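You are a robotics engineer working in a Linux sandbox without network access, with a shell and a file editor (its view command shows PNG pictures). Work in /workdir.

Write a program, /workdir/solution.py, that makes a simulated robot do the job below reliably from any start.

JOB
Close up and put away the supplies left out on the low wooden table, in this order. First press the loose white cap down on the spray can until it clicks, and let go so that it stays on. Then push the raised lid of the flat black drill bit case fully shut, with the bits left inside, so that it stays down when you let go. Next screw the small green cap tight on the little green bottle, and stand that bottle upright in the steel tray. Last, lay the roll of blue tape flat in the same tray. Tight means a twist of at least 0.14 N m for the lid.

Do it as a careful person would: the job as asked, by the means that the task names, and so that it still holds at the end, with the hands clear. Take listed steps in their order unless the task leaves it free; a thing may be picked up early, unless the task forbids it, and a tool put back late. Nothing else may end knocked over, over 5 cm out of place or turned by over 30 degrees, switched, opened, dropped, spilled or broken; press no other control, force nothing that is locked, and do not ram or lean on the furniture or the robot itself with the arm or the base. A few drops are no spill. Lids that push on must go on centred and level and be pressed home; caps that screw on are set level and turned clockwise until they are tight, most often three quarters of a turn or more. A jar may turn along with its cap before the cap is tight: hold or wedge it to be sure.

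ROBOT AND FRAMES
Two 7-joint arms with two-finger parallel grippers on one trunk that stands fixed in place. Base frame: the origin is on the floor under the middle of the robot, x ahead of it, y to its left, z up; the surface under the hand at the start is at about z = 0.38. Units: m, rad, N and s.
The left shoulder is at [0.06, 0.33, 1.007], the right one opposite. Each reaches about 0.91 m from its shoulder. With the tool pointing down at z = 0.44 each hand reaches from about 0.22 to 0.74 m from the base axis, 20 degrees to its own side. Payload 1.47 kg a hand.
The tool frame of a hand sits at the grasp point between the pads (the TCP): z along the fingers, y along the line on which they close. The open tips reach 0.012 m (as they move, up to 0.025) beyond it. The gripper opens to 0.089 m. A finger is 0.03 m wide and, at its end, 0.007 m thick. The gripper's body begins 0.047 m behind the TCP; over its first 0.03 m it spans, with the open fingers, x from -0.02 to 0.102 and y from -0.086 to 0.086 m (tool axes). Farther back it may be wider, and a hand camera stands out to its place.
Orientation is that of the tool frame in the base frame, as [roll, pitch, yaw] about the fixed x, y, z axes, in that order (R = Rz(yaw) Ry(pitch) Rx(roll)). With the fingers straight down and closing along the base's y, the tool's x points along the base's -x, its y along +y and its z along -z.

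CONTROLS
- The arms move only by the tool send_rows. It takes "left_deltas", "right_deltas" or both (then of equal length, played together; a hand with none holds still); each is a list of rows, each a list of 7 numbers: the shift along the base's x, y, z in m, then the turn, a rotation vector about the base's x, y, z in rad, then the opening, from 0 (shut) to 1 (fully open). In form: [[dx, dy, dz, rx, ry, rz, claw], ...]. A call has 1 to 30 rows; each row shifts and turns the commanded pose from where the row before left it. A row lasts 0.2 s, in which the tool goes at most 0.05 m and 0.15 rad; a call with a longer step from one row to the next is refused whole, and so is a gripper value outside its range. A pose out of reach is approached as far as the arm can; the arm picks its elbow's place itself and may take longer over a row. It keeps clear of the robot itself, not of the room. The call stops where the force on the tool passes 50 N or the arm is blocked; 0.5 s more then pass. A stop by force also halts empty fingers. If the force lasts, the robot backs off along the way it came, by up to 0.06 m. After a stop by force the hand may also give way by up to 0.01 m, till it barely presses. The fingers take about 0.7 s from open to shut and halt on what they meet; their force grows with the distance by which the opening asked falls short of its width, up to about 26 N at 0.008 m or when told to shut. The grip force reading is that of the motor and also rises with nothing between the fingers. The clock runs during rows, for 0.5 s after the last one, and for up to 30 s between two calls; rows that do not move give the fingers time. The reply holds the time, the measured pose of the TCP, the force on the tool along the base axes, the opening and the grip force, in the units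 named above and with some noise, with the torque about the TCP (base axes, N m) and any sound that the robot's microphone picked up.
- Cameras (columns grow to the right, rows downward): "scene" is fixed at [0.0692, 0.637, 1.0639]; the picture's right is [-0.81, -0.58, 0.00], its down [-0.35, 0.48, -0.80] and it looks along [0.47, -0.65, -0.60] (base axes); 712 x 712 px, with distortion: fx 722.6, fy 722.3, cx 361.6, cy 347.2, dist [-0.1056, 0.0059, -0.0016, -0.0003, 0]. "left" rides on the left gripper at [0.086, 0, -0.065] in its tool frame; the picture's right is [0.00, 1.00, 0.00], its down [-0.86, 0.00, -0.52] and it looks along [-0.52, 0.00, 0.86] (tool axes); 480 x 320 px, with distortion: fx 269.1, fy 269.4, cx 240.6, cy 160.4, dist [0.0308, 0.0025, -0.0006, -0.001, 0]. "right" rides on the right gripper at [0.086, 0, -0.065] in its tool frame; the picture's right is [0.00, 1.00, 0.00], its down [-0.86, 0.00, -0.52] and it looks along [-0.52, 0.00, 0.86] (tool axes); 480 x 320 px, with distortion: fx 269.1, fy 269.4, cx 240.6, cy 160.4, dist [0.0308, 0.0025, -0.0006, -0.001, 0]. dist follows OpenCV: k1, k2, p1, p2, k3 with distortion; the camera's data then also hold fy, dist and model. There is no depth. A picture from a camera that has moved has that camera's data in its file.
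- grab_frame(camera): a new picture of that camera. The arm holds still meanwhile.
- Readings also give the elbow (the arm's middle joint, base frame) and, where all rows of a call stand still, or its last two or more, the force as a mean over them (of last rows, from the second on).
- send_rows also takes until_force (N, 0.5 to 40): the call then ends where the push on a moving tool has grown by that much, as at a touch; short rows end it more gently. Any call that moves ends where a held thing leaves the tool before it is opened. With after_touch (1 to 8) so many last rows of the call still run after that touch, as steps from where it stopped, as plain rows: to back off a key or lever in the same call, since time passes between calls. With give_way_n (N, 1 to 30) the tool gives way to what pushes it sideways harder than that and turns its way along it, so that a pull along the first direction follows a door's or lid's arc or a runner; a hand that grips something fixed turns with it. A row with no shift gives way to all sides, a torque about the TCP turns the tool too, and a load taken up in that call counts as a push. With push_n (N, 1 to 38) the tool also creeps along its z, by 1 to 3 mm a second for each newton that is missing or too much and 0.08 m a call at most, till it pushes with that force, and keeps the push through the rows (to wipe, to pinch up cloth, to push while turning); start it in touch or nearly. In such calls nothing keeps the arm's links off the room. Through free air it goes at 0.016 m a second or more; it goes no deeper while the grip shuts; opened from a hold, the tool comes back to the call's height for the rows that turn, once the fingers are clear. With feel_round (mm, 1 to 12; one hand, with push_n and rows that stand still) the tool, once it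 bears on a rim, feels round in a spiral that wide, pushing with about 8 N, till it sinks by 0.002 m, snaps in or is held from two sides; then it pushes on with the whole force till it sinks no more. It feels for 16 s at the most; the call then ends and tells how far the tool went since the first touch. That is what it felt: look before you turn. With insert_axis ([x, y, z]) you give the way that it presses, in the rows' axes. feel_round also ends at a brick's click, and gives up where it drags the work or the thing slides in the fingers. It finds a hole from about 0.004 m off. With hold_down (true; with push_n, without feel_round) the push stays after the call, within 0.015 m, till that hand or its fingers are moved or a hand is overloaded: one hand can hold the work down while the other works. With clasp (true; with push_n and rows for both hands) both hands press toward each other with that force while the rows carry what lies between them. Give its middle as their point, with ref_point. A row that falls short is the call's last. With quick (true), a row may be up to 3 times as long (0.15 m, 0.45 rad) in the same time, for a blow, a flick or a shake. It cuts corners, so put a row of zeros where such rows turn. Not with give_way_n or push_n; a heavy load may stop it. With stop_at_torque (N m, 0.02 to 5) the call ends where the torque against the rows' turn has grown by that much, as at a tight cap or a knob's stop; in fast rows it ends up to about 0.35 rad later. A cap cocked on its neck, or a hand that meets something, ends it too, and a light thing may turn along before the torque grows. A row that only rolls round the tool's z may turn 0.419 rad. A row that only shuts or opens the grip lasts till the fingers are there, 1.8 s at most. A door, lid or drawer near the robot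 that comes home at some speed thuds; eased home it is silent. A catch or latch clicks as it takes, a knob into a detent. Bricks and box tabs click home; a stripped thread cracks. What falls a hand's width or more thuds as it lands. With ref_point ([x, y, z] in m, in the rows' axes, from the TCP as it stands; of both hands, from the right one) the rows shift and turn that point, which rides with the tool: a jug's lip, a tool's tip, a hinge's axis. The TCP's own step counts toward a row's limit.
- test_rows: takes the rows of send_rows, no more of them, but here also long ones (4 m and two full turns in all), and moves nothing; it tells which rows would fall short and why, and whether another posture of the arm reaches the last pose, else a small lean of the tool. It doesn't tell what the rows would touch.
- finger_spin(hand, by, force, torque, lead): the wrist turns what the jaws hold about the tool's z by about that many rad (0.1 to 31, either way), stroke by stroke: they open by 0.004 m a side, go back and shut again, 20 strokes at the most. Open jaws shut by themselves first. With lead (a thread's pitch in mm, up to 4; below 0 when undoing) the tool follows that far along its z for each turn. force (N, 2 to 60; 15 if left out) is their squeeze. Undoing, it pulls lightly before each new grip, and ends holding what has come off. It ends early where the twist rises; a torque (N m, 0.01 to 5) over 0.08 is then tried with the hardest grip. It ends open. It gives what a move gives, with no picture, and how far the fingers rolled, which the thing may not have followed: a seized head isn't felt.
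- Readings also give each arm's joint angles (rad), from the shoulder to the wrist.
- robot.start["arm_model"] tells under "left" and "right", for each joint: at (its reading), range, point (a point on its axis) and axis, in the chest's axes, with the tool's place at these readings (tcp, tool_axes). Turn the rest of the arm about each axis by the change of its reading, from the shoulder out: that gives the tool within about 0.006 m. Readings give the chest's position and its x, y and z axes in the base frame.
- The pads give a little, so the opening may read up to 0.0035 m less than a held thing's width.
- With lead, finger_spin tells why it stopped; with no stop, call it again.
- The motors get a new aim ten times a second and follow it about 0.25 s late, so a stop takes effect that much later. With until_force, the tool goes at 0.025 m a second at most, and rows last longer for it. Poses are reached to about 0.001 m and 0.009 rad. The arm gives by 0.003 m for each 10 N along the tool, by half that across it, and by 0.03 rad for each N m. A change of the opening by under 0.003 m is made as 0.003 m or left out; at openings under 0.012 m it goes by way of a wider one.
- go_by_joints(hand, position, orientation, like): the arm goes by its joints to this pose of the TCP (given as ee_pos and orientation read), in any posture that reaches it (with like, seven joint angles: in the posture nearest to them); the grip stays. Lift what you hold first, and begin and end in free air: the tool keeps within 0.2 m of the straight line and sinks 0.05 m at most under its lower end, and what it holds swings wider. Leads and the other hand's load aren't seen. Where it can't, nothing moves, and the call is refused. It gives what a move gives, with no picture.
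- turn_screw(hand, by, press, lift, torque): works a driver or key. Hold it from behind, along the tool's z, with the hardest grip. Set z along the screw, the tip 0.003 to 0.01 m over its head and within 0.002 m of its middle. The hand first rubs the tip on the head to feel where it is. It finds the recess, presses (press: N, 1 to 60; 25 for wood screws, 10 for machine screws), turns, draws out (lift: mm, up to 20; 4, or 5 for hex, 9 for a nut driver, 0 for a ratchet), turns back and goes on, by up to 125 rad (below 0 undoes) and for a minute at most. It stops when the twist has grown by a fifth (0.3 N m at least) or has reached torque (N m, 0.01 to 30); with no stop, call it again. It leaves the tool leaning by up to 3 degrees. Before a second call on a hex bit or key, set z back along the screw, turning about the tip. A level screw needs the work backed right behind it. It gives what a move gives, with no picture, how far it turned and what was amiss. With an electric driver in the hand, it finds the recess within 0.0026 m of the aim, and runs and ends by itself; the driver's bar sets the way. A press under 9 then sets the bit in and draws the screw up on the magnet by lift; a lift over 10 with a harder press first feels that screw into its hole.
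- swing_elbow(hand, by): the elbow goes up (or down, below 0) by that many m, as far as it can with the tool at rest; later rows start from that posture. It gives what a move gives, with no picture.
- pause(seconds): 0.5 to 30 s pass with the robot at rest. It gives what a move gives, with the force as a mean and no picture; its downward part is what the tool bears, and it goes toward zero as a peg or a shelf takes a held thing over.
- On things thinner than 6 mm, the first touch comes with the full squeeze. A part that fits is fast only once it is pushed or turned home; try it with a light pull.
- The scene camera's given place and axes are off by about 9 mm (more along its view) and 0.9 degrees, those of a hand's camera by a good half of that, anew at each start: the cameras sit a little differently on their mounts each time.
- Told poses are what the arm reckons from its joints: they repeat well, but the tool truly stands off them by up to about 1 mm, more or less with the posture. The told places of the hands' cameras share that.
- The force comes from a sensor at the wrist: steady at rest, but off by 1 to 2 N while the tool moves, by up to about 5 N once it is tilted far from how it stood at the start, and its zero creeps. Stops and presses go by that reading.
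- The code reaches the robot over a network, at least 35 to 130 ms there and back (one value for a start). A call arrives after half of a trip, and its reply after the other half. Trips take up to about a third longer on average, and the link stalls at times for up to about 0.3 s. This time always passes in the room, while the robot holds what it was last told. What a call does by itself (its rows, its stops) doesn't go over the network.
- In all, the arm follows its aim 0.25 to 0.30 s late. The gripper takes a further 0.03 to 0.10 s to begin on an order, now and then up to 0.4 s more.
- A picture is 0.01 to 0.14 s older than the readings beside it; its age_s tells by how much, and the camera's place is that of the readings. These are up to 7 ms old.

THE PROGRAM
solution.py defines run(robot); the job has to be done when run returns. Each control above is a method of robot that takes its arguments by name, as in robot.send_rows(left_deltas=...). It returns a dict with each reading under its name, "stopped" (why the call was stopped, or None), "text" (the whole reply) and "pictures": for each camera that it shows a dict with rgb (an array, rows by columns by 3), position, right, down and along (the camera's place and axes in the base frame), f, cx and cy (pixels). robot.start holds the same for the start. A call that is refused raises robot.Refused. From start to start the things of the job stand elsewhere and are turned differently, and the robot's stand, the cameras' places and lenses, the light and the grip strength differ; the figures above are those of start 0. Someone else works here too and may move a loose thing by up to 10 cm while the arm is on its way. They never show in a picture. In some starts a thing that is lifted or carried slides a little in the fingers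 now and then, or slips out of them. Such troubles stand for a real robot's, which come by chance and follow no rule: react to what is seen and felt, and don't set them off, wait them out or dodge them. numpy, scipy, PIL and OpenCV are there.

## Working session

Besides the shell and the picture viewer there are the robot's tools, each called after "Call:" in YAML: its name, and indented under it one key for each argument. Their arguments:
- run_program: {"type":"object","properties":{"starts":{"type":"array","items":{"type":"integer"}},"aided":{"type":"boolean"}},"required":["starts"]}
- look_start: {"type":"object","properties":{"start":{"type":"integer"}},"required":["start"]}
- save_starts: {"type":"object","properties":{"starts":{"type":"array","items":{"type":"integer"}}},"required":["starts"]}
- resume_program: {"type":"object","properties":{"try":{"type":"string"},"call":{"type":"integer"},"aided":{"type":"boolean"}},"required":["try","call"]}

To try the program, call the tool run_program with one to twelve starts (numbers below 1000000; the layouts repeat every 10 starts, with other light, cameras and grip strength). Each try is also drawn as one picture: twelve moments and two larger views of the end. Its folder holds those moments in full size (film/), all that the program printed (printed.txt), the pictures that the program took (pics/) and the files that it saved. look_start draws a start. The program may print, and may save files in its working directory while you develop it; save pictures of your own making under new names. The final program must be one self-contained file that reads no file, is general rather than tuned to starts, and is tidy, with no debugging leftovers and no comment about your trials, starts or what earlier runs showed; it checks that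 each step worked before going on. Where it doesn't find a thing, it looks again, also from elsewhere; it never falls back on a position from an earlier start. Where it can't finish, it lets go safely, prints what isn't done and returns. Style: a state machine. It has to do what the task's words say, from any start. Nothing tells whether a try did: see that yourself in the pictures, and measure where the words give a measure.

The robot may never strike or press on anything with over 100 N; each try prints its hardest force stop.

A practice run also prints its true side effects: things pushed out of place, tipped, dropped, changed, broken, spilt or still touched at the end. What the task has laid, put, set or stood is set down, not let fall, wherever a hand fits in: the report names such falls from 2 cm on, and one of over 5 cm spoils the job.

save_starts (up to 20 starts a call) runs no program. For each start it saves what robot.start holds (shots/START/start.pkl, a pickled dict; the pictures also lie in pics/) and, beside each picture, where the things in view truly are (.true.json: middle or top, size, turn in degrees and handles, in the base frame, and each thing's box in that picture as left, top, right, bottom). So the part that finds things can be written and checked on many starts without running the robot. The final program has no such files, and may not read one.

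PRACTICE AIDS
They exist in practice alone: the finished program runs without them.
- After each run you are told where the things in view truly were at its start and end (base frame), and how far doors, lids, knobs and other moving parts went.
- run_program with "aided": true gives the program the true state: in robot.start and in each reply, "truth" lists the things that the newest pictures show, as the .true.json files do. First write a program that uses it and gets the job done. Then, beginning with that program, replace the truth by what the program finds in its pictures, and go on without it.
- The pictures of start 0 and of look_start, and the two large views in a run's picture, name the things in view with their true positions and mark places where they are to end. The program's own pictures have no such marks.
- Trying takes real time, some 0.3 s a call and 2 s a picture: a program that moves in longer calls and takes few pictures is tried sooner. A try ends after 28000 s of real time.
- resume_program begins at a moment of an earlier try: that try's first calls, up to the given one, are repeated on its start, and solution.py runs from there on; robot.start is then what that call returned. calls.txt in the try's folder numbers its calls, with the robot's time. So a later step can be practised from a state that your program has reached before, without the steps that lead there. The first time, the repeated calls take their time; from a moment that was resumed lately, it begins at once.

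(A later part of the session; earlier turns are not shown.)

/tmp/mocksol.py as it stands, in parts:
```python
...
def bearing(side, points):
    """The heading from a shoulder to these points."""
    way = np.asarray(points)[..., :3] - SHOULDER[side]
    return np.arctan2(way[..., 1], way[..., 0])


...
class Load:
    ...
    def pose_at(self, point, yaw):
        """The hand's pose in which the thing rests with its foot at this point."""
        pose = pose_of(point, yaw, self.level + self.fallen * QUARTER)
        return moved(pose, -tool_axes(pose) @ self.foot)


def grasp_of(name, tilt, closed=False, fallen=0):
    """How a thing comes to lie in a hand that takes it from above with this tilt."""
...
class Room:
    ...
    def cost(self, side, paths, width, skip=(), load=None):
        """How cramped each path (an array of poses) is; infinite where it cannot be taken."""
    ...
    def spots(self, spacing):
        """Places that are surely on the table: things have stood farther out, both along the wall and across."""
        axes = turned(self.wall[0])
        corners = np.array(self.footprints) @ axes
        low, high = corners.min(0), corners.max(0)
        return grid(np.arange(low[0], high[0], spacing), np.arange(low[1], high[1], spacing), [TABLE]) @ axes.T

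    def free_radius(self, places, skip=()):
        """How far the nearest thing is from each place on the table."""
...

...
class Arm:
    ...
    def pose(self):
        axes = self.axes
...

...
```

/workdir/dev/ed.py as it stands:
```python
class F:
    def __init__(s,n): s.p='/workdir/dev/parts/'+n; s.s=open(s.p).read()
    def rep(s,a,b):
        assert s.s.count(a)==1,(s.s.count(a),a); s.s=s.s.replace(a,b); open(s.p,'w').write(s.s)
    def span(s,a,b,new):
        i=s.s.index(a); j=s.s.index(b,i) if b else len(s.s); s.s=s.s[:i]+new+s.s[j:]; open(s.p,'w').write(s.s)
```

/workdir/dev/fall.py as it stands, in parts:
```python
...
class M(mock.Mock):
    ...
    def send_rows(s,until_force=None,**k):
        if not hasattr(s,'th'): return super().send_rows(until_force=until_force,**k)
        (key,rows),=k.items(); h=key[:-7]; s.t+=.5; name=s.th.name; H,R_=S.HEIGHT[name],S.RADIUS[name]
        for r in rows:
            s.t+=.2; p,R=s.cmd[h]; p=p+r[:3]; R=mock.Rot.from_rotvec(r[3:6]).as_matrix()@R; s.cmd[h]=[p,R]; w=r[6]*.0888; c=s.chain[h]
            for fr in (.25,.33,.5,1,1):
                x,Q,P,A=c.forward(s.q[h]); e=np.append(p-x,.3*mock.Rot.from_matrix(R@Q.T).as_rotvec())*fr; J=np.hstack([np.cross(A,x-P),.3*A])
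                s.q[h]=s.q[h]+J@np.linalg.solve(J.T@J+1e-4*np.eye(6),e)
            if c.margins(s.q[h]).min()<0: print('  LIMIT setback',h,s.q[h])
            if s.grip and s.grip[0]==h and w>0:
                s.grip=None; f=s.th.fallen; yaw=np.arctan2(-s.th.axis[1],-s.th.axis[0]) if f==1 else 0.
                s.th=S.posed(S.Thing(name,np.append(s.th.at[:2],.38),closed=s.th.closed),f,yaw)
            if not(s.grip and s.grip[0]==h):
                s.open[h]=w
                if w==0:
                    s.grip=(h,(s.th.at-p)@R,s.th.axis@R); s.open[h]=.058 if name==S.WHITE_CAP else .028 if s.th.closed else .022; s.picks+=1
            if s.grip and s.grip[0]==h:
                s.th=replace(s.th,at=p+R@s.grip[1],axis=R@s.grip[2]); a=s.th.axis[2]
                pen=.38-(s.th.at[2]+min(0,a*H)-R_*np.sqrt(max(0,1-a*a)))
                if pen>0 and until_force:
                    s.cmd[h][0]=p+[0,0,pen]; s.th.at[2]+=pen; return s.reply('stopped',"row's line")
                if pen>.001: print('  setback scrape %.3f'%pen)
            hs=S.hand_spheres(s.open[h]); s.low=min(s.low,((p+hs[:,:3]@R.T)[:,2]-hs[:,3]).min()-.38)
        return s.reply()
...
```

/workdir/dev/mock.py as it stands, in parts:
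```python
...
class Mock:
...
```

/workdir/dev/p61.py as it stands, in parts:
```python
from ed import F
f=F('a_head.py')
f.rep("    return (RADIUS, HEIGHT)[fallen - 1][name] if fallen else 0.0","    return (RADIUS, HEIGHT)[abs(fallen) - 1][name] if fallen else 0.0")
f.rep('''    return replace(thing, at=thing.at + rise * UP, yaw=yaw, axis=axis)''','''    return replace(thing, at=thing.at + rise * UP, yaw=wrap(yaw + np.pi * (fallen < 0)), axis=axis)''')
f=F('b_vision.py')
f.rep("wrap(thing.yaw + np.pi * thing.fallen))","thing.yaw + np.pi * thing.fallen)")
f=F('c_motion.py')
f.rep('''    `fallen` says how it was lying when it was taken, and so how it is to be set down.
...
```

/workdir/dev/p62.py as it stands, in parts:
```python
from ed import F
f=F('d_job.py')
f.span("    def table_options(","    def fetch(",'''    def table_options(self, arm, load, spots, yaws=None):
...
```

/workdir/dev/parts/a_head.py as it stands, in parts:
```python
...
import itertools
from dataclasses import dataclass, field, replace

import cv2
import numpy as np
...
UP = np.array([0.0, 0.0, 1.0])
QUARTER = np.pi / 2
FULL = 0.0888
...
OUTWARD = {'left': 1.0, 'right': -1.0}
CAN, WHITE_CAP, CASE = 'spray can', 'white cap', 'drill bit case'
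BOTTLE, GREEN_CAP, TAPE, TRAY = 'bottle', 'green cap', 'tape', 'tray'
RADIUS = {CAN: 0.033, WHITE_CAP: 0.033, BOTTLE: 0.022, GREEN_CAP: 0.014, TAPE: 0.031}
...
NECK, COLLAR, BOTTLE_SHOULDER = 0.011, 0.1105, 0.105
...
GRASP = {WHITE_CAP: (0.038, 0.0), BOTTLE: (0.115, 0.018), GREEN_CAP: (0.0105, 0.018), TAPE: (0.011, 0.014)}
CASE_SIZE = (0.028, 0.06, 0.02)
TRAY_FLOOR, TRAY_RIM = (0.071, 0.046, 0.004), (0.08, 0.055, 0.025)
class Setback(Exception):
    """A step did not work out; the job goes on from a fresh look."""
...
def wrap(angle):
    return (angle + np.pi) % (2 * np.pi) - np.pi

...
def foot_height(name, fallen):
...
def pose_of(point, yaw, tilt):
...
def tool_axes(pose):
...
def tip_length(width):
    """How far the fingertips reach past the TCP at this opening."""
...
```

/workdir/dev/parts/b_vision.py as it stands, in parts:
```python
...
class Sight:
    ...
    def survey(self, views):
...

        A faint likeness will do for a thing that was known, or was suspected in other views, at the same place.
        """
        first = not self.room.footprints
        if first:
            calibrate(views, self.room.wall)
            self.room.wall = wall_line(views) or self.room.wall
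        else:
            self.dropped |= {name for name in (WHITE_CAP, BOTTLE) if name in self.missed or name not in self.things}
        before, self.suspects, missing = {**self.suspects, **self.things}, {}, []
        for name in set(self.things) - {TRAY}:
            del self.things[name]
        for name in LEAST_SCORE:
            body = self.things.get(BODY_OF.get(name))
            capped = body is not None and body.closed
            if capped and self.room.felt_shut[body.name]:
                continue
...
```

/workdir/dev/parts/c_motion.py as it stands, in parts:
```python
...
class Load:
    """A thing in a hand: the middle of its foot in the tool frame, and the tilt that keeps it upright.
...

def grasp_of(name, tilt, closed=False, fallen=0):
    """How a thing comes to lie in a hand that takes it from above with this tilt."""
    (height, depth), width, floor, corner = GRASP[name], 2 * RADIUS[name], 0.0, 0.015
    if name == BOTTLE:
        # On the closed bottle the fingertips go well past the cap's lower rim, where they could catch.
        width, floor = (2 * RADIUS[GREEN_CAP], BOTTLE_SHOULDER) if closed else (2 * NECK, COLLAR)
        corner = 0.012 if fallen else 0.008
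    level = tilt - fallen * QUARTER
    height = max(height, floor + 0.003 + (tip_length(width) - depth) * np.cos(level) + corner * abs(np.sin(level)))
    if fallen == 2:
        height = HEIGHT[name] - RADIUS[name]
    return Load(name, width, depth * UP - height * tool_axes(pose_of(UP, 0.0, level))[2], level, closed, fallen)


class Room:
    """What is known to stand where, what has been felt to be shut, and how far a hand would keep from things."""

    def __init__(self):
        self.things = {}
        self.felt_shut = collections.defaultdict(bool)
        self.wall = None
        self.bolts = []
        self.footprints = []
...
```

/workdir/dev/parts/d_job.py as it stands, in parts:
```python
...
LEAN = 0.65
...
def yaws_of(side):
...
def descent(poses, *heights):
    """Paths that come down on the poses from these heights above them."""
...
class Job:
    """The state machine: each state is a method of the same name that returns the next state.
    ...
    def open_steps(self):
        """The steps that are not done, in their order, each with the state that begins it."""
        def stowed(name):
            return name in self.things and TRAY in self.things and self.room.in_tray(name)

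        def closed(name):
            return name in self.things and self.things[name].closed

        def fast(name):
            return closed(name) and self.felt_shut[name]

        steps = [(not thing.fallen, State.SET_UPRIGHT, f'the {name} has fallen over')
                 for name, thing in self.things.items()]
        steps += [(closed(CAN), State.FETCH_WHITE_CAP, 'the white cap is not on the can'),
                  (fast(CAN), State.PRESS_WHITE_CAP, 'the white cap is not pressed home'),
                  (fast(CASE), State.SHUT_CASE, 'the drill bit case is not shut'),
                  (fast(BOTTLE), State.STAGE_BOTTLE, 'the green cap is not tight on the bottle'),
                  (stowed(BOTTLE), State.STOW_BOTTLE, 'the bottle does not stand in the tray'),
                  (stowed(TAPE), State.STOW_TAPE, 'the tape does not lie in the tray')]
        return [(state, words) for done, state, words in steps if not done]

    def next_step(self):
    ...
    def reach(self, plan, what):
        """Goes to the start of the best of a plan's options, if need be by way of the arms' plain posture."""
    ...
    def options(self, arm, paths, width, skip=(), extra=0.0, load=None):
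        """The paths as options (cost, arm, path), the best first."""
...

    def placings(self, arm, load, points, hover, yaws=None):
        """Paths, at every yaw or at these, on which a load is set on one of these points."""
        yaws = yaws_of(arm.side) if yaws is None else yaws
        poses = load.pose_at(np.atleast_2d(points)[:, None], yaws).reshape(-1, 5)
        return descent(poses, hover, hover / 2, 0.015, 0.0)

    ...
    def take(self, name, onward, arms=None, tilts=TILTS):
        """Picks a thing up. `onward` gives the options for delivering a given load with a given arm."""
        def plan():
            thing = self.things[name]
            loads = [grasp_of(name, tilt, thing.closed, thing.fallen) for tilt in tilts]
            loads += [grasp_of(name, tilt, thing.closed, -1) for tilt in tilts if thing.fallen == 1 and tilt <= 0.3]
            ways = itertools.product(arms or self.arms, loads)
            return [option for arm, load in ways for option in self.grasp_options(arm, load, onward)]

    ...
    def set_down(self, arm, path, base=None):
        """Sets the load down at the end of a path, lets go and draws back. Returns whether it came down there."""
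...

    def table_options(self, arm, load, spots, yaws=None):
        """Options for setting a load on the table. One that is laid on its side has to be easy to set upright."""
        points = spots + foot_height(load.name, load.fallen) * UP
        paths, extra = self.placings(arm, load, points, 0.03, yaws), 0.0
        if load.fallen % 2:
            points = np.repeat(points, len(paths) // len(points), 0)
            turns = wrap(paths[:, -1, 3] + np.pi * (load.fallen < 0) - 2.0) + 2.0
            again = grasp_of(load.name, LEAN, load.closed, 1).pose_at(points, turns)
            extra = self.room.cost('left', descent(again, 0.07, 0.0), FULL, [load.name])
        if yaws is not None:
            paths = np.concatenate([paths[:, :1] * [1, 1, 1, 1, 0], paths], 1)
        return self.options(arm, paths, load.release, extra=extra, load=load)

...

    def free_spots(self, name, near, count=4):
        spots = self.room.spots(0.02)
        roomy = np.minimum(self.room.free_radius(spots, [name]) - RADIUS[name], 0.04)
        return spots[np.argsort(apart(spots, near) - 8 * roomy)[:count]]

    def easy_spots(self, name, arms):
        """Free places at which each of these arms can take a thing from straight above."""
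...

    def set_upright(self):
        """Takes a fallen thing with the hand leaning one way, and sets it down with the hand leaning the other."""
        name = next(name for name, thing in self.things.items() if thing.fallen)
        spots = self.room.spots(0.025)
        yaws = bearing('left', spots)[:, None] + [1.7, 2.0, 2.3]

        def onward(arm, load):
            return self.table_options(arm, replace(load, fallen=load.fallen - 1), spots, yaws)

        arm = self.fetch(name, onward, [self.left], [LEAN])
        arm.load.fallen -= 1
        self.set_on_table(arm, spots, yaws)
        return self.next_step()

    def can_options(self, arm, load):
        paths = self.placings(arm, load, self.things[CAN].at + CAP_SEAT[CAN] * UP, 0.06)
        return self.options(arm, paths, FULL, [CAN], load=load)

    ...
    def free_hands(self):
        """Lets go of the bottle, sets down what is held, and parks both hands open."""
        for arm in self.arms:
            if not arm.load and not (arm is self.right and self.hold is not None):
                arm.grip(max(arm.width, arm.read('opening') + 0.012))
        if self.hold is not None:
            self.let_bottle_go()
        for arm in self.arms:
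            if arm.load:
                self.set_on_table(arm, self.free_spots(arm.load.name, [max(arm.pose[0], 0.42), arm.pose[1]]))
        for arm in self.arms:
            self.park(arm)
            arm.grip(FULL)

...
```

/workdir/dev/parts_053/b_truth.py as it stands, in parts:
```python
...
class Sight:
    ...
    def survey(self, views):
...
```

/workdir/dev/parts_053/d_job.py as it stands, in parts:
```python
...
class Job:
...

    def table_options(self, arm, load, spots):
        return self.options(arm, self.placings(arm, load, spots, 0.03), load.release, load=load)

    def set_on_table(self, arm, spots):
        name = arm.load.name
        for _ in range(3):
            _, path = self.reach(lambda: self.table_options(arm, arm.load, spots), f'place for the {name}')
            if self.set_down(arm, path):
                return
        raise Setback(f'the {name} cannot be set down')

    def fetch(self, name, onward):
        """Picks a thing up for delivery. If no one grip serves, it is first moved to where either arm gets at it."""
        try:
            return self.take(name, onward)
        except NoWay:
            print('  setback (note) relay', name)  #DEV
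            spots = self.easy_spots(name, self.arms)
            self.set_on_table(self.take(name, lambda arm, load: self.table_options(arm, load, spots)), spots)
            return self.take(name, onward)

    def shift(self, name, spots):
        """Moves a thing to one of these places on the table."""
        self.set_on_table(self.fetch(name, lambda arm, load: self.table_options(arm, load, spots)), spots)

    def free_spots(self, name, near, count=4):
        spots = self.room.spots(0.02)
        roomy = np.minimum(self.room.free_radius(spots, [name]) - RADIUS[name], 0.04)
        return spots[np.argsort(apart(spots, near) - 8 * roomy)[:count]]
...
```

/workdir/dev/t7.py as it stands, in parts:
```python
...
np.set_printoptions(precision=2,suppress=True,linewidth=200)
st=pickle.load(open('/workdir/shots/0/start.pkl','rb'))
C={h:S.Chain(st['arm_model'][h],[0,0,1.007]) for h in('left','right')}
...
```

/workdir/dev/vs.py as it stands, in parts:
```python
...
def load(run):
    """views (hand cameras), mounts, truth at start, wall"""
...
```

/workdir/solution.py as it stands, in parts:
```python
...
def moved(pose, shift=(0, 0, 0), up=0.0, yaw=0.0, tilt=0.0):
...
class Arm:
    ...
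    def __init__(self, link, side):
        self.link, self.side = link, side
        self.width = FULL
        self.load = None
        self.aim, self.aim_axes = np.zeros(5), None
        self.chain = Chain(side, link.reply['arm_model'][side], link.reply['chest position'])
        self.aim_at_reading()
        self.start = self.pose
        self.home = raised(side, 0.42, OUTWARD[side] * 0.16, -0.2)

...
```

```bash
cd /workdir/dev; cat > p63.py <<'E'
from ed import F
f=F('a_head.py')
f.rep("from dataclasses import dataclass, field, replace\n","from dataclasses import dataclass, field, replace\nfrom functools import partial\n")
f=F('d_job.py')
f.span("    def table_options(","    def free_spots(",'''    def table_options(self, arm, load, spots):
        paths = self.placings(arm, load, spots + foot_height(load.name, load.fallen) * UP, 0.03)
        return self.options(arm, paths, load.release, load=load)

    def set_on_table(self, arm, onward):
        name = arm.load.name
        for _ in range(3):
            _, path = self.reach(lambda: onward(arm, arm.load), f'place for the {name}')
            if self.set_down(arm, path):
                return
        raise Setback(f'the {name} cannot be set down')

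    def fetch(self, name, onward):
        """Picks a thing up for delivery. If no one grip serves, it is first moved to where either arm gets at it."""
        try:
            return self.take(name, onward)
        except NoWay:
            print('  setback (note) relay', name)  #DEV
            relay = partial(self.table_options, spots=self.easy_spots(name, self.arms))
            self.set_on_table(self.take(name, relay), relay)
            return self.take(name, onward)

    def shift(self, name, spots):
        """Moves a thing to one of these places on the table."""
        onward = partial(self.table_options, spots=spots)
        self.set_on_table(self.fetch(name, onward), onward)

''')
f.rep("""                self.set_on_table(arm, self.free_spots(arm.load.name, [max(arm.pose[0], 0.42), arm.pose[1]]))
""","""                spots = self.free_spots(arm.load.name, [max(arm.pose[0], 0.42), arm.pose[1]])
                self.set_on_table(arm, partial(self.table_options, spots=spots))
""")
f.span("    def set_upright(self):","    def can_options(",'''    def turning_options(self, arm, load):
        """Options for setting a load down at such a heading that the left hand can lean far both ways over it."""
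        points = self.room.spots(0.025) + foot_height(load.name, load.fallen) * UP
        yaws = bearing('left', points)[:, None] + [1.4, 1.7, 2.0, 2.3]
        extra = np.zeros(yaws.size)
        if load.fallen:
            again = grasp_of(load.name, LEAN, load.closed, abs(load.fallen))
            extra = self.room.cost('left', self.placings(arm, again, points, 0.07, yaws), FULL, [load.name])
        twists = OUTWARD[arm.side] * (yaws + np.pi * (load.fallen < 0) - bearing(arm.side, points)[:, None])
        yaws = bearing(arm.side, points)[:, None] + OUTWARD[arm.side] * (wrap(twists - 2.6) + 2.6)
        paths = self.placings(arm, load, points, 0.03, yaws)
        paths = np.concatenate([paths[:, :1] * [1, 1, 1, 1, 0], paths], 1)
        return self.options(arm, paths, load.release, extra=np.minimum(extra, 15.0), load=load)

    def set_upright(self):
        """Turns a fallen thing back by a quarter turn: the hand leans one way to take it, the other to set it down."""
        def turned_back(arm, load):
            return self.turning_options(arm, replace(load, fallen=load.fallen - 1))

        name = next(name for name, thing in self.things.items() if thing.fallen)
        try:
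            self.take(name, turned_back, [self.left], [LEAN])
        except NoWay:
            print('  setback (note) relay', name)  #DEV
            self.set_on_table(self.take(name, self.turning_options), self.turning_options)
            self.take(name, turned_back, [self.left], [LEAN])
        self.left.load.fallen -= 1
        self.set_on_table(self.left, self.turning_options)
        return self.next_step()

''')
f.rep("""    def placings(self, arm, load, points, hover, yaws=None):""","""    def placings(self, arm, load, points, hover, yaws=None):""")
E
python3 p63.py; OMP_NUM_THREADS=1 python3 fall.py 0 60 | sed 's/(note) //g; s/ white cap//g; s/ for the//g; s/ bottle//g'
```

```text
0 inv ok at=[ 0.32 -0.23] wall=0.24 yaw=0.6 picks=2 t=56 cpu=28 low=9 unwind place
1 inv ok at=[ 0.41 -0.16] wall=0.20 yaw=0.6 picks=2 t=54 cpu=19 low=9 unwind place
2 inv ok at=[ 0.31 -0.17] wall=0.30 yaw=0.6 picks=2 t=52 cpu=70 low=9 unwind place
3 inv ok at=[ 0.27 -0.2 ] wall=0.24 yaw=0.6 picks=3 t=83 cpu=20 low=9 unwind | relay | unwind place
4 inv ok at=[ 0.4  -0.16] wall=0.18 yaw=0.6 picks=2 t=52 cpu=26 low=9 unwind place
5 inv FAIL at=[ 0.3  -0.15] wall=0.27 yaw=0.6 picks=1 t=25 cpu=10 low=12 unwind | relay | unwind | no clear way to the
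6 inv ok at=[ 0.47 -0.31] wall=0.07 yaw=0.6 picks=3 t=83 cpu=18 low=9 unwind | relay | unwind place
7 inv ok at=[ 0.38 -0.13] wall=0.19 yaw=0.6 picks=2 t=51 cpu=24 low=9 unwind place
8 inv ok at=[ 0.27 -0.43] wall=0.28 yaw=0.6 picks=3 t=93 cpu=18 low=9 unwind | relay | unwind place
9 inv ok at=[ 0.43 -0.31] wall=0.10 yaw=0.6 picks=3 t=72 cpu=18 low=9 unwind | relay | unwind place
10 lie FAIL at=[ 0.27 -0.44] wall=0.16 yaw=-1.6 picks=0 t=7 cpu=14 low=366 unwind | relay | unwind | no clear way to the
11 lie FAIL at=[ 0.34 -0.18] wall=0.25 yaw=2.4 picks=0 t=7 cpu=11 low=366 unwind | relay | unwind | no clear way to the
12 lie ok at=[ 0.28 -0.12] wall=0.35 yaw=2.9 picks=2 t=58 cpu=8 low=9 unwind | relay
13 lie ok at=[0.28 0.03] wall=0.36 yaw=-2.5 picks=1 t=32 cpu=12 low=9 unwind place
14 lie FAIL at=[ 0.34 -0.17] wall=0.23 yaw=2.8 picks=1 t=29 cpu=7 low=12 unwind | relay | unwind | no clear way to the
15 lie ok at=[ 0.46 -0.17] wall=0.13 yaw=-2.3 picks=2 t=57 cpu=20 low=9 unwind | relay | unwind place
16 lie ok at=[ 0.42 -0.12] wall=0.22 yaw=-0.4 picks=2 t=44 cpu=8 low=9 unwind | relay
17 lie FAIL at=[ 0.31 -0.11] wall=0.26 yaw=2.1 picks=1 t=34 cpu=10 low=12 unwind | relay | unwind | no clear way to the
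18 lie FAIL at=[ 0.56 -0.37] wall=0.07 yaw=2.1 picks=0 t=8 cpu=7 low=366 unwind | relay | unwind | no clear way to the
19 lie ok at=[ 0.38 -0.17] wall=0.22 yaw=-2.2 picks=2 t=59 cpu=18 low=9 unwind | relay | unwind place
20 bot FAIL at=[ 0.55 -0.14] wall=0.09 yaw=-1.7 picks=1 t=47 cpu=6 low=12 unwind | relay | unwind | no clear way to the
21 bot FAIL at=[0.67 0.07] wall=0.10 yaw=1.2 picks=0 t=7 cpu=8 low=366 unwind | relay | unwind | no clear way to the
22 bot FAIL at=[0.6  0.17] wall=0.23 yaw=-2.2 picks=0 t=8 cpu=6 low=366 unwind | relay | unwind | no clear way to the
23 bot ok at=[0.62 0.12] wall=0.12 yaw=-0.4 picks=1 t=37 cpu=56 low=9 unwind place | by joints
24 bot FAIL at=[0.62 0.02] wall=0.10 yaw=-0.6 picks=0 t=8 cpu=8 low=366 unwind | relay | unwind | no clear way to the
25 bot FAIL at=[0.68 0.22] wall=0.16 yaw=2.4 picks=0 t=9 cpu=9 low=366 unwind | relay | unwind | no clear way to the
26 bot FAIL at=[ 0.67 -0.02] wall=0.06 yaw=-0.4 picks=0 t=8 cpu=8 low=366 unwind | relay | unwind | no clear way to the
27 bot FAIL at=[0.58 0.18] wall=0.19 yaw=-2.9 picks=1 t=44 cpu=7 low=12 unwind | relay | unwind | no clear way to the
28 bot FAIL at=[ 0.67 -0.04] wall=0.16 yaw=-2.9 picks=0 t=8 cpu=7 low=366 unwind | relay | unwind | no clear way to the
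29 bot FAIL at=[0.74 0.06] wall=0.05 yaw=-0.9 picks=0 t=8 cpu=11 low=366 unwind | relay | unwind | no clear way to the
30 inv ok at=[ 0.33 -0.26] wall=0.21 yaw=0.6 picks=3 t=69 cpu=61 low=9 unwind | relay | unwind place
31 inv ok at=[ 0.45 -0.15] wall=0.17 yaw=0.6 picks=2 t=47 cpu=14 low=9 unwind place
32 inv ok at=[ 0.38 -0.14] wall=0.25 yaw=0.6 picks=2 t=53 cpu=15 low=9 unwind place
33 inv ok at=[ 0.27 -0.14] wall=0.28 yaw=0.6 picks=3 t=84 cpu=18 low=9 unwind | relay | unwind place
34 inv ok at=[ 0.35 -0.14] wall=0.23 yaw=0.6 picks=2 t=47 cpu=58 low=9 unwind place
35 inv FAIL at=[ 0.3 -0.2] wall=0.24 yaw=0.6 picks=1 t=24 cpu=5 low=12 unwind | relay | unwind | no clear way to the
36 inv ok at=[ 0.29 -0.18] wall=0.29 yaw=0.6 picks=3 t=79 cpu=18 low=9 unwind | relay | unwind place
37 inv ok at=[ 0.33 -0.21] wall=0.18 yaw=0.6 picks=3 t=80 cpu=24 low=9 unwind | relay | unwind place
38 inv ok at=[ 0.56 -0.39] wall=0.06 yaw=0.6 picks=3 t=87 cpu=16 low=9 unwind | relay | unwind place
39 inv ok at=[ 0.38 -0.18] wall=0.22 yaw=0.6 picks=2 t=47 cpu=14 low=9 unwind place
40 lie ok at=[ 0.34 -0.28] wall=0.20 yaw=-1.7 picks=2 t=62 cpu=17 low=9 unwind | relay | unwind place
41 lie ok at=[ 0.26 -0.21] wall=0.30 yaw=-2.7 picks=2 t=55 cpu=12 low=9 unwind | relay | unwind place
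42 lie ok at=[ 0.33 -0.14] wall=0.29 yaw=1.8 picks=2 t=57 cpu=49 low=9 unwind | relay | unwind place
43 lie ok at=[ 0.38 -0.18] wall=0.16 yaw=-0.9 picks=2 t=56 cpu=18 low=9 unwind | relay | unwind place
44 lie ok at=[ 0.31 -0.17] wall=0.26 yaw=-1.2 picks=1 t=36 cpu=15 low=9 unwind place
45 lie FAIL at=[ 0.31 -0.1 ] wall=0.29 yaw=2.5 picks=1 t=34 cpu=10 low=12 unwind | relay | unwind | no clear way to the
46 lie FAIL at=[ 0.26 -0.29] wall=0.25 yaw=2.3 picks=0 t=9 cpu=12 low=366 unwind | relay | unwind | no clear way to the
47 lie ok at=[ 0.25 -0.16] wall=0.28 yaw=2.8 picks=2 t=58 cpu=17 low=9 unwind | relay | unwind place
48 lie FAIL at=[ 0.34 -0.46] wall=0.20 yaw=-0.4 picks=2 t=47 cpu=16 low=9 unwind | relay | unwind place | no clear way to the place
49 lie ok at=[ 0.28 -0.15] wall=0.31 yaw=-1.3 picks=1 t=37 cpu=14 low=9 unwind place
50 bot FAIL at=[0.68 0.2 ] wall=0.17 yaw=0.9 picks=1 t=28 cpu=7 low=15 unwind | relay | unwind | no clear way to the
51 bot ok at=[0.41 0.02] wall=0.30 yaw=2.0 picks=2 t=54 cpu=8 low=9 unwind | relay
52 bot ok at=[0.76 0.13] wall=0.08 yaw=0.4 picks=2 t=42 cpu=7 low=9 unwind | relay
53 bot FAIL at=[0.74 0.37] wall=0.16 yaw=1.8 picks=0 t=9 cpu=8 low=366 unwind | relay | unwind | no clear way to the
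54 bot FAIL at=[0.67 0.02] wall=0.05 yaw=-1.8 picks=0 t=8 cpu=9 low=366 unwind | relay | unwind | no clear way to the
55 bot FAIL at=[0.51 0.21] wall=0.30 yaw=-2.9 picks=1 t=44 cpu=6 low=15 unwind | relay | unwind | no clear way to the
56 bot ok at=[0.66 0.04] wall=0.10 yaw=-0.3 picks=1 t=40 cpu=22 low=9 unwind place
57 bot ok at=[0.62 0.17] wall=0.15 yaw=-0.4 picks=1 t=32 cpu=8 low=9 
58 bot FAIL at=[ 0.67 -0.12] wall=0.11 yaw=-1.7 picks=0 t=7 cpu=7 low=366 unwind | relay | unwind | no clear way to the
59 bot ok at=[0.66 0.11] wall=0.14 yaw=-0.2 picks=1 t=31 cpu=1 low=9 
```

```bash
cd /workdir/dev; cat > p64.py <<'E'
from ed import F
f=F('a_head.py')
f.rep("CASE_SIZE = (","FALLEN_GRASP = {WHITE_CAP: (0.0255, 0.008), BOTTLE: (0.075, 0.012)}\nCASE_SIZE = (")
f=F('c_motion.py')
f.span("def grasp_of(","class Room:",'''def grasp_of(name, tilt, closed=False, fallen=0):
    """How a thing comes to lie in a hand that takes it from above with this tilt."""
    (height, depth), width, floor, corner = (FALLEN_GRASP if fallen else GRASP)[name], 2 * RADIUS[name], 0.0, 0.015
    if name == BOTTLE and not fallen:
        # On the closed bottle the fingertips go well past the cap's lower rim, where they could catch.
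        width, floor, corner = (2 * RADIUS[GREEN_CAP], BOTTLE_SHOULDER, 0.008) if closed else (2 * NECK, COLLAR, 0.008)
    level = tilt - fallen * QUARTER
    height = max(height, floor + 0.003 + (tip_length(width) - depth) * np.cos(level) + corner * abs(np.sin(level)))
    return Load(name, width, depth * UP - height * tool_axes(pose_of(UP, 0.0, level))[2], level, closed, fallen)


''')
f=F('b_vision.py')
f.rep("for name in (WHITE_CAP, BOTTLE) if name in","for name in FALLEN_GRASP if name in")
f=F('d_job.py')
f.rep("thing.fallen == 1 and tilt <= 0.3]","thing.fallen == 1 and tilt < 0.5]")
f.rep("np.minimum(extra, 15.0)","np.minimum(extra, 25.0)")
f.span("        try:\n            self.take(name, turned_back","    def can_options(",'''        for _ in range(3):
            try:
                self.take(name, turned_back, [self.left], [LEAN])
            except NoWay:
                print('  setback (note) relay', name)  #DEV
                self.set_on_table(self.take(name, self.turning_options), self.turning_options)
            else:
                self.left.load.fallen -= 1
                self.set_on_table(self.left, self.turning_options)
                return self.next_step()
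        raise Setback(f'there is no room to set the {name} upright')

''')
E
python3 p64.py; sed -i 's/s.open\[h\]=.058 if name==S.WHITE_CAP else .028 if s.th.closed else .022/s.open[h]=.058 if name==S.WHITE_CAP else .042/' fall.py; OMP_NUM_THREADS=1 python3 fall.py 0 60 | sed 's/(note) //g; s/ white cap//g; s/ for the//g; s/ bottle//g; s/unwind | relay/R/g' | grep -v ' ok ' 
```

```text
5 inv FAIL at=[ 0.3  -0.15] wall=0.27 yaw=0.6 picks=1 t=27 cpu=65 low=8 R | unwind | by joints | the left hand finds no way back
10 lie FAIL at=[ 0.27 -0.44] wall=0.16 yaw=-1.6 picks=0 t=7 cpu=17 low=366 R | unwind | no clear way to the
11 lie FAIL at=[ 0.34 -0.18] wall=0.25 yaw=2.4 picks=0 t=7 cpu=13 low=366 R | unwind | no clear way to the
18 lie FAIL at=[ 0.56 -0.37] wall=0.07 yaw=2.1 picks=0 t=8 cpu=8 low=366 R | unwind | no clear way to the
20 bot FAIL at=[ 0.55 -0.14] wall=0.09 yaw=-1.7 picks=0 t=8 cpu=8 low=366 R | unwind | no clear way to the
21 bot FAIL at=[0.67 0.07] wall=0.10 yaw=1.2 picks=0 t=7 cpu=9 low=366 R | unwind | no clear way to the
23 bot FAIL at=[0.62 0.12] wall=0.12 yaw=-0.4 picks=0 t=9 cpu=11 low=366 R | unwind | no clear way to the
24 bot FAIL at=[0.62 0.02] wall=0.10 yaw=-0.6 picks=0 t=8 cpu=10 low=366 R | unwind | no clear way to the
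25 bot FAIL at=[0.68 0.22] wall=0.16 yaw=2.4 picks=0 t=9 cpu=11 low=366 R | unwind | no clear way to the
26 bot FAIL at=[ 0.67 -0.02] wall=0.06 yaw=-0.4 picks=0 t=8 cpu=9 low=366 R | unwind | no clear way to the
27 bot FAIL at=[0.58 0.18] wall=0.19 yaw=-2.9 picks=0 t=8 cpu=11 low=366 R | unwind | no clear way to the
28 bot FAIL at=[ 0.67 -0.04] wall=0.16 yaw=-2.9 picks=0 t=8 cpu=8 low=366 R | unwind | no clear way to the
29 bot FAIL at=[0.74 0.06] wall=0.05 yaw=-0.9 picks=0 t=8 cpu=12 low=366 R | unwind | no clear way to the
35 inv FAIL at=[ 0.3 -0.2] wall=0.24 yaw=0.6 picks=3 t=59 cpu=13 low=12 R | R | R
51 bot FAIL at=[0.41 0.02] wall=0.30 yaw=2.0 picks=0 t=7 cpu=10 low=366 R | unwind | no clear way to the
53 bot FAIL at=[0.74 0.37] wall=0.16 yaw=1.8 picks=0 t=9 cpu=9 low=366 R | unwind | no clear way to the
54 bot FAIL at=[0.67 0.02] wall=0.05 yaw=-1.8 picks=0 t=8 cpu=9 low=366 R | unwind | no clear way to the
56 bot FAIL at=[0.66 0.04] wall=0.10 yaw=-0.3 picks=0 t=7 cpu=10 low=366 R | unwind | no clear way to the
58 bot FAIL at=[ 0.67 -0.12] wall=0.11 yaw=-1.7 picks=0 t=7 cpu=7 low=366 R | unwind | no clear way to the
```

```bash
cd /workdir/dev; python3 t33.py 5 35 | cut -c1-100 | grep -v 'grasp right' | awk '{ if ($1=="why") {c[$0]++; o=1} else { if(o){s=""; for(k in c) s=s substr(k,11)" x"c[k]"; "; print "      " substr(s,1,150); delete c; o=0}; print } }' | head -90; grep -A12 'def put' parts/b_truth.py | head -0; python3 - <<'E'
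import mock,io,contextlib
S=mock.S
for s in (5,35):
    with contextlib.redirect_stdout(io.StringIO()):
        j=S.Job(mock.Mock(s)); j.survey()
    print({k:v.at[:2].round(2).tolist() for k,v in j.things.items()}, j.room.wall)
E
```

```text
5 inv FAIL at=[ 0.3  -0.15] wall=0.27 yaw=0.6 picks=1 t=27 cpu=74 low=8 (note) unwind white cap | (n

      limit j2 way x2; limit j5 back x1; 
  grasp left f 2 tilt 0.65 deliv 6 best 13.258622607375342
    try left cost 13.26 [ 0.2953 -0.1447  0.4119 -1.05    0.65  ]
  setback (note) unwind white cap
      limit j2 way x1; block0 link4 way gap-39 x2; 
  grasp left f 2 tilt 0.65 deliv 6 best 13.258622607375342
    try left cost 13.26 [ 0.2953 -0.1447  0.4119 -1.05    0.65  ]
  setback (note) relay white cap
      block0 link4 way gap15 x1; 
  grasp left f 2 tilt 0.45 deliv 6 best 17.075840123064225
      block0 link4 way gap-29 x1; 
  grasp left f 2 tilt 0.60 deliv 5 best 14.483573374333801
      limit j2 way x3; jump x4; block1 link8 way gap1 x1; wound x8; block1 link8 back gap-41 x1; block1 link12 way gap-37 x1; 
    try left cost 14.48 [ 0.2954 -0.1449  0.4121 -1.05    0.6   ]
    try left cost 17.08 [ 0.2959 -0.1458  0.4127 -1.05    0.45  ]
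    try left cost 7.00 [0.5008 0.2717 0.4127 2.1745 0.45  ]
    try left cost 8.27 [0.5275 0.3132 0.4127 1.971  0.45  ]
    try left cost 8.75 [0.4909 0.2159 0.4127 1.1489 0.45  ]
    try left cost 10.37 [0.5682 0.2856 0.4127 1.6197 0.45  ]
    try left cost 14.21 [0.5287 0.2232 0.4127 2.0816 0.45  ]
    try left cost 15.25 [0.4988 0.2711 0.4127 1.5745 0.45  ]
    try left cost 31.75 [0.4721 0.2293 0.4127 1.768  0.45  ]
    try left cost 31.81 [0.5327 0.1886 0.4127 1.1163 0.45  ]
    try left cost 32.07 [0.5395 0.2439 0.4127 1.2295 0.45  ]
    try left cost 35.81 [ 0.2649 -0.0844  0.4127  1.1942  0.45  ]
    lowered True height 0.0
      limit j2 way x2; wound x1; 
  grasp left f 2 tilt 0.65 deliv 6 best 16.35608448402594
    try left cost 16.36 [ 0.2697 -0.0778  0.4119  3.9     0.65  ]
  setback (note) unwind white cap
      wound x1; 
  setback (note) by joints
  setback the left hand finds no way back

35 inv FAIL at=[ 0.3 -0.2] wall=0.24 yaw=0.6 picks=3 t=59 cpu=24 low=12 (note) unwind white cap | (n

  setback (note) unwind white cap
  setback (note) relay white cap
      limit j2 way x1; jump x3; wound x3; 
    try right cost 25.93 [ 0.3008 -0.1982  0.4135  0.      0.    ]
    try right cost 25.20 [ 0.3572 -0.1704  0.4135  0.3651  0.    ]
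    lowered True height -0.0
  setback (note) unwind white cap
  setback (note) relay white cap
      limit j2 way x1; jump x3; block0 link4 way gap15 x1; 
    try right cost 25.47 [ 0.3572 -0.1704  0.4135  0.      0.    ]
    try right cost 25.20 [ 0.3572 -0.1704  0.4134  0.3651  0.    ]
    lowered True height 0.0
  setback (note) unwind white cap
  setback (note) relay white cap
      limit j2 way x1; jump x3; wound x2; block1 link8 back gap-43 x1; 
    try right cost 25.47 [ 0.3572 -0.1704  0.4135  0.      0.    ]
    try right cost 25.20 [ 0.3572 -0.1704  0.4135  0.3651  0.    ]
    lowered True height -0.0
  setback there is no room to set the white cap upright

{'spray can': [0.6, -0.02], 'white cap': [0.28, -0.12], 'drill bit case': [0.51, 0.06], 'bottle': [0.66, 0.16], 'green cap': [0.57, 0.3], 'tape': [0.43, 0.17], 'tray': [0.36, 0.04]} (-0.579, np.float64(0.604))
{'spray can': [0.6, -0.02], 'white cap': [0.28, -0.12], 'drill bit case': [0.51, 0.06], 'bottle': [0.7, 0.14], 'green cap': [0.57, 0.3], 'tape': [0.43, 0.17], 'tray': [0.36, 0.04]} (-0.579, np.float64(0.604))
```

```bash
cd /workdir/dev; cat > p65.py <<'E'
from ed import F
f=F('d_job.py')
f.span("    def turning_options(","    def set_upright(",'''    def turning_options(self, arm, load):
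        """Options for setting down a load that the left hand has turned back, or is to turn back next.

        That hand can lean far backward only with its wrist turned a good quarter of the way round.
        """
        spots, yaws = self.room.spots(0.025), yaws_of(arm.side)[::2]
        spots = spots[self.room.free_radius(spots, [load.name]) > RADIUS[load.name] + 0.01]
        points = spots + foot_height(load.name, load.fallen) * UP
        paths = self.placings(arm, load, points, 0.03, yaws)
        ends, outward = paths[:, -1], bearing('left', paths[:, -1])
        twists = wrap(ends[:, 3] + np.pi * (load.fallen < 0) - outward - 2.6) + 2.6
        extra = np.where((ends[:, 4] < -LEAN) & (np.abs(twists - 1.85) > 0.5), np.inf, 0.0)
        if load.fallen:
            again = grasp_of(load.name, LEAN, load.closed, abs(load.fallen))
            grasps = again.pose_at(np.repeat(points, len(yaws), 0), outward + twists)
            extra += np.minimum(self.room.cost('left', descent(grasps, 0.07, 0.0), FULL, [load.name]), 25.0)
        paths = np.concatenate([paths[:, :1] * [1, 1, 1, 1, 0], paths], 1)
        return self.options(arm, paths, load.release, extra=extra, load=load)

''')
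E
python3 p65.py; OMP_NUM_THREADS=1 python3 fall.py 0 60 | sed 's/(note) //g; s/ white cap//g; s/ for the//g; s/ bottle//g; s/unwind | relay/R/g; s/ wall=[^ ]* yaw=[^ ]*//; s/ low=[0-9]*//; s/no clear way to the/NW/' | grep -v 'bot FAIL.*picks=0' 
```

```text
Still running in the background as job /tmp/bash_jobs.1000/5fdca3dbe21f (pid 20668).
```

```bash
cat /tmp/bash_jobs.1000/5fdca3dbe21f/stdout
```

```text
0 inv ok at=[ 0.32 -0.23] picks=2 t=56 cpu=24 unwind place
1 inv ok at=[ 0.41 -0.16] picks=2 t=49 cpu=17 unwind place
2 inv ok at=[ 0.31 -0.17] picks=2 t=52 cpu=66 unwind place
3 inv ok at=[ 0.27 -0.2 ] picks=3 t=94 cpu=31 R | unwind place
4 inv ok at=[ 0.4  -0.16] picks=2 t=52 cpu=22 unwind place
5 inv ok at=[ 0.3  -0.15] picks=3 t=72 cpu=38 R | unwind place
6 inv ok at=[ 0.47 -0.31] picks=3 t=74 cpu=18 R | unwind place
7 inv ok at=[ 0.38 -0.13] picks=2 t=53 cpu=21 unwind place
8 inv ok at=[ 0.27 -0.43] picks=3 t=81 cpu=8 R
9 inv ok at=[ 0.43 -0.31] picks=3 t=75 cpu=30 R | unwind place
10 lie FAIL at=[ 0.27 -0.44] picks=0 t=7 cpu=54 R | unwind | NW
11 lie FAIL at=[ 0.34 -0.18] picks=0 t=7 cpu=25 R | unwind | NW
12 lie ok at=[ 0.28 -0.12] picks=2 t=51 cpu=17 R
13 lie ok at=[0.28 0.03] picks=1 t=32 cpu=11 unwind place
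14 lie ok at=[ 0.34 -0.17] picks=2 t=69 cpu=68 R | unwind place
15 lie ok at=[ 0.46 -0.17] picks=2 t=65 cpu=35 R | unwind place
16 lie ok at=[ 0.42 -0.12] picks=2 t=54 cpu=22 R | unwind place
17 lie ok at=[ 0.31 -0.11] picks=2 t=60 cpu=38 R | unwind place
18 lie FAIL at=[ 0.56 -0.37] picks=0 t=8 cpu=19 R | unwind | NW
19 lie ok at=[ 0.38 -0.17] picks=2 t=56 cpu=30 R | unwind place
22 bot ok at=[0.6  0.17] picks=2 t=49 cpu=7 R
30 inv ok at=[ 0.33 -0.26] picks=3 t=71 cpu=33 R | unwind place
31 inv ok at=[ 0.45 -0.15] picks=2 t=52 cpu=17 unwind place
32 inv ok at=[ 0.38 -0.14] picks=2 t=53 cpu=16 unwind place
33 inv ok at=[ 0.27 -0.14] picks=3 t=95 cpu=30 R | unwind place
34 inv ok at=[ 0.35 -0.14] picks=2 t=47 cpu=23 unwind place
35 inv ok at=[ 0.3 -0.2] picks=3 t=74 cpu=39 R | unwind place
36 inv ok at=[ 0.29 -0.18] picks=2 t=51 cpu=22 unwind place
37 inv ok at=[ 0.33 -0.21] picks=4 t=106 cpu=58 R | unwind place | R
38 inv ok at=[ 0.56 -0.39] picks=3 t=78 cpu=9 R
39 inv ok at=[ 0.38 -0.18] picks=2 t=49 cpu=19 unwind place
40 lie ok at=[ 0.34 -0.28] picks=2 t=58 cpu=18 R | unwind place
41 lie ok at=[ 0.26 -0.21] picks=2 t=76 cpu=17 R | unwind place
42 lie ok at=[ 0.33 -0.14] picks=2 t=77 cpu=35 R | unwind place
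43 lie ok at=[ 0.38 -0.18] picks=2 t=70 cpu=41 R | unwind place
44 lie ok at=[ 0.31 -0.17] picks=1 t=36 cpu=16 unwind place
45 lie FAIL at=[ 0.31 -0.1 ] picks=3 t=79 cpu=37 R | R | R
46 lie ok at=[ 0.26 -0.29] picks=2 t=78 cpu=30 R | unwind place
47 lie ok at=[ 0.25 -0.16] picks=2 t=82 cpu=34 R | unwind | unwind place
48 lie ok at=[ 0.34 -0.46] picks=2 t=57 cpu=11 R
49 lie ok at=[ 0.28 -0.15] picks=1 t=37 cpu=12 unwind place
50 bot ok at=[0.68 0.2 ] picks=2 t=37 cpu=23 R
52 bot ok at=[0.76 0.13] picks=2 t=41 cpu=13 R | scrape 0.002
55 bot ok at=[0.51 0.21] picks=2 t=55 cpu=21 R | unwind place
57 bot ok at=[0.62 0.17] picks=1 t=40 cpu=21 unwind place
59 bot ok at=[0.66 0.11] picks=1 t=31 cpu=2 
```

```bash
cd /workdir/dev; cat > p66.py <<'E'
from ed import F
f=F('d_job.py')
f.rep("""        paths = np.concatenate([paths[:, :1] * [1, 1, 1, 1, 0], paths], 1)
""","""        paths = np.concatenate([moved(paths[:, :1], tilt=max(-ends[0, 4], 0.0)), paths], 1)
""")
import pickle
m=pickle.load(open('/workdir/shots/0/start.pkl','rb'))['arm_model']
open('parts/z_resume.py','w').write('''

_run = run
def run(robot):
    robot.start.setdefault('arm_model', %r)
    init = Job.__init__
    def again(self, robot):
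        init(self, robot); self.sight.dropped |= {WHITE_CAP}
    Job.__init__ = again
    _run(robot)
''' % m)
E
python3 p66.py; sh build.sh vision; cat parts/z_resume.py >> ../solution.py; python3 -m py_compile ../solution.py; cat log.sh sum.sh
```

```text
# usage: log.sh run [from] [to]
sed -e 's/stops so far: [^N]*N//' -e 's/left_mean force: \[[^]]*\] right_mean force: \[[^]]*\]//' -e 's/the force on the tool changed by as much as was asked.*/TOUCH/' -e 's/stopped in row [0-9]* ([a-z]* hand): //' -e 's/, /,/g' -e 's/^ *//' /workdir/runs/$1/log.txt | cut -c1-210 | nl -w1 -s' ' | sed -n "${2:-1},${3:-9999}p"
for d in /workdir/runs/$1_start*; do echo "== $(basename $d)"; grep -n "setback\|not done\|MOVED\|is done\|unseen\|leant\|FALLEN\|height off" $d/log.txt | cut -c1-220; done
```

Call:
resume_program:
  try: "053_start410"
  call: 65
  aided: true

```text
start 410: the program ran to its end; ended at 1082 s after 591 calls; force stops 0; side effects: none; picture: runs/054_start410/film.png
truly, at the start (base frame, m): spray can middle [0.383, -0.396, 0.469], turned 67.0 degrees; drill bit case lid middle [0.545, 0.01, 0.428], turned to 100.0 degrees (shut 0.0, open 120.0); empty oil bottle middle [0.7, 0.169, 0.444], turned -156.0 degrees; bolt dish top [0.311, 0.009, 0.384], turned -5.0 degrees; insulating tape middle [0.409, 0.137, 0.389], turned -175.0 degrees; lid middle [0.28, -0.17, 0.406], turned -90.0 degrees; lid middle [0.57, 0.25, 0.388], turned -90.0 degrees; job sheet middle [0.556, 0.135, 0.381], its own corners [[0.511, 0.214, 0.38], [0.466, 0.119, 0.381], [0.6, 0.057, 0.38], [0.645, 0.152, 0.38]], 100% lying open; drill bit case middle [0.51, 0.01, 0.39], turned -90.0 degrees; drill bit middle [0.524, 0.01, 0.387], turned -90.0 degrees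; drill bit middle [0.51, 0.015, 0.387], turned -90.0 degrees; drill bit middle [0.496, 0.02, 0.387], turned -90.0 degrees
truly, at the end (base frame, m): spray can middle [0.383, -0.396, 0.469], turned 67.0 degrees; drill bit case lid middle [0.545, 0.01, 0.428], turned to 100.0 degrees (shut 0.0, open 120.0); empty oil bottle middle [0.7, 0.169, 0.444], turned -156.0 degrees; bolt dish top [0.311, 0.009, 0.384], turned -5.0 degrees; insulating tape middle [0.409, 0.137, 0.389], turned -175.0 degrees; seat lock hook middle [0.35, 0.64, 0.724], slid to -0.0 (shut 0.0, open 0.012); lid middle [0.385, -0.093, 0.406], turned -15.0 degrees
truly, parts that move: drill bit case lid turns from 0 (shut) to 120 (open) degrees: 100 at the start, 100 to 100 on the way, 100 at the end; seat lock hook slides from 0 (shut) to 12 (open) mm: -0 at the start, -0 to -0 on the way, -0 at the end
```

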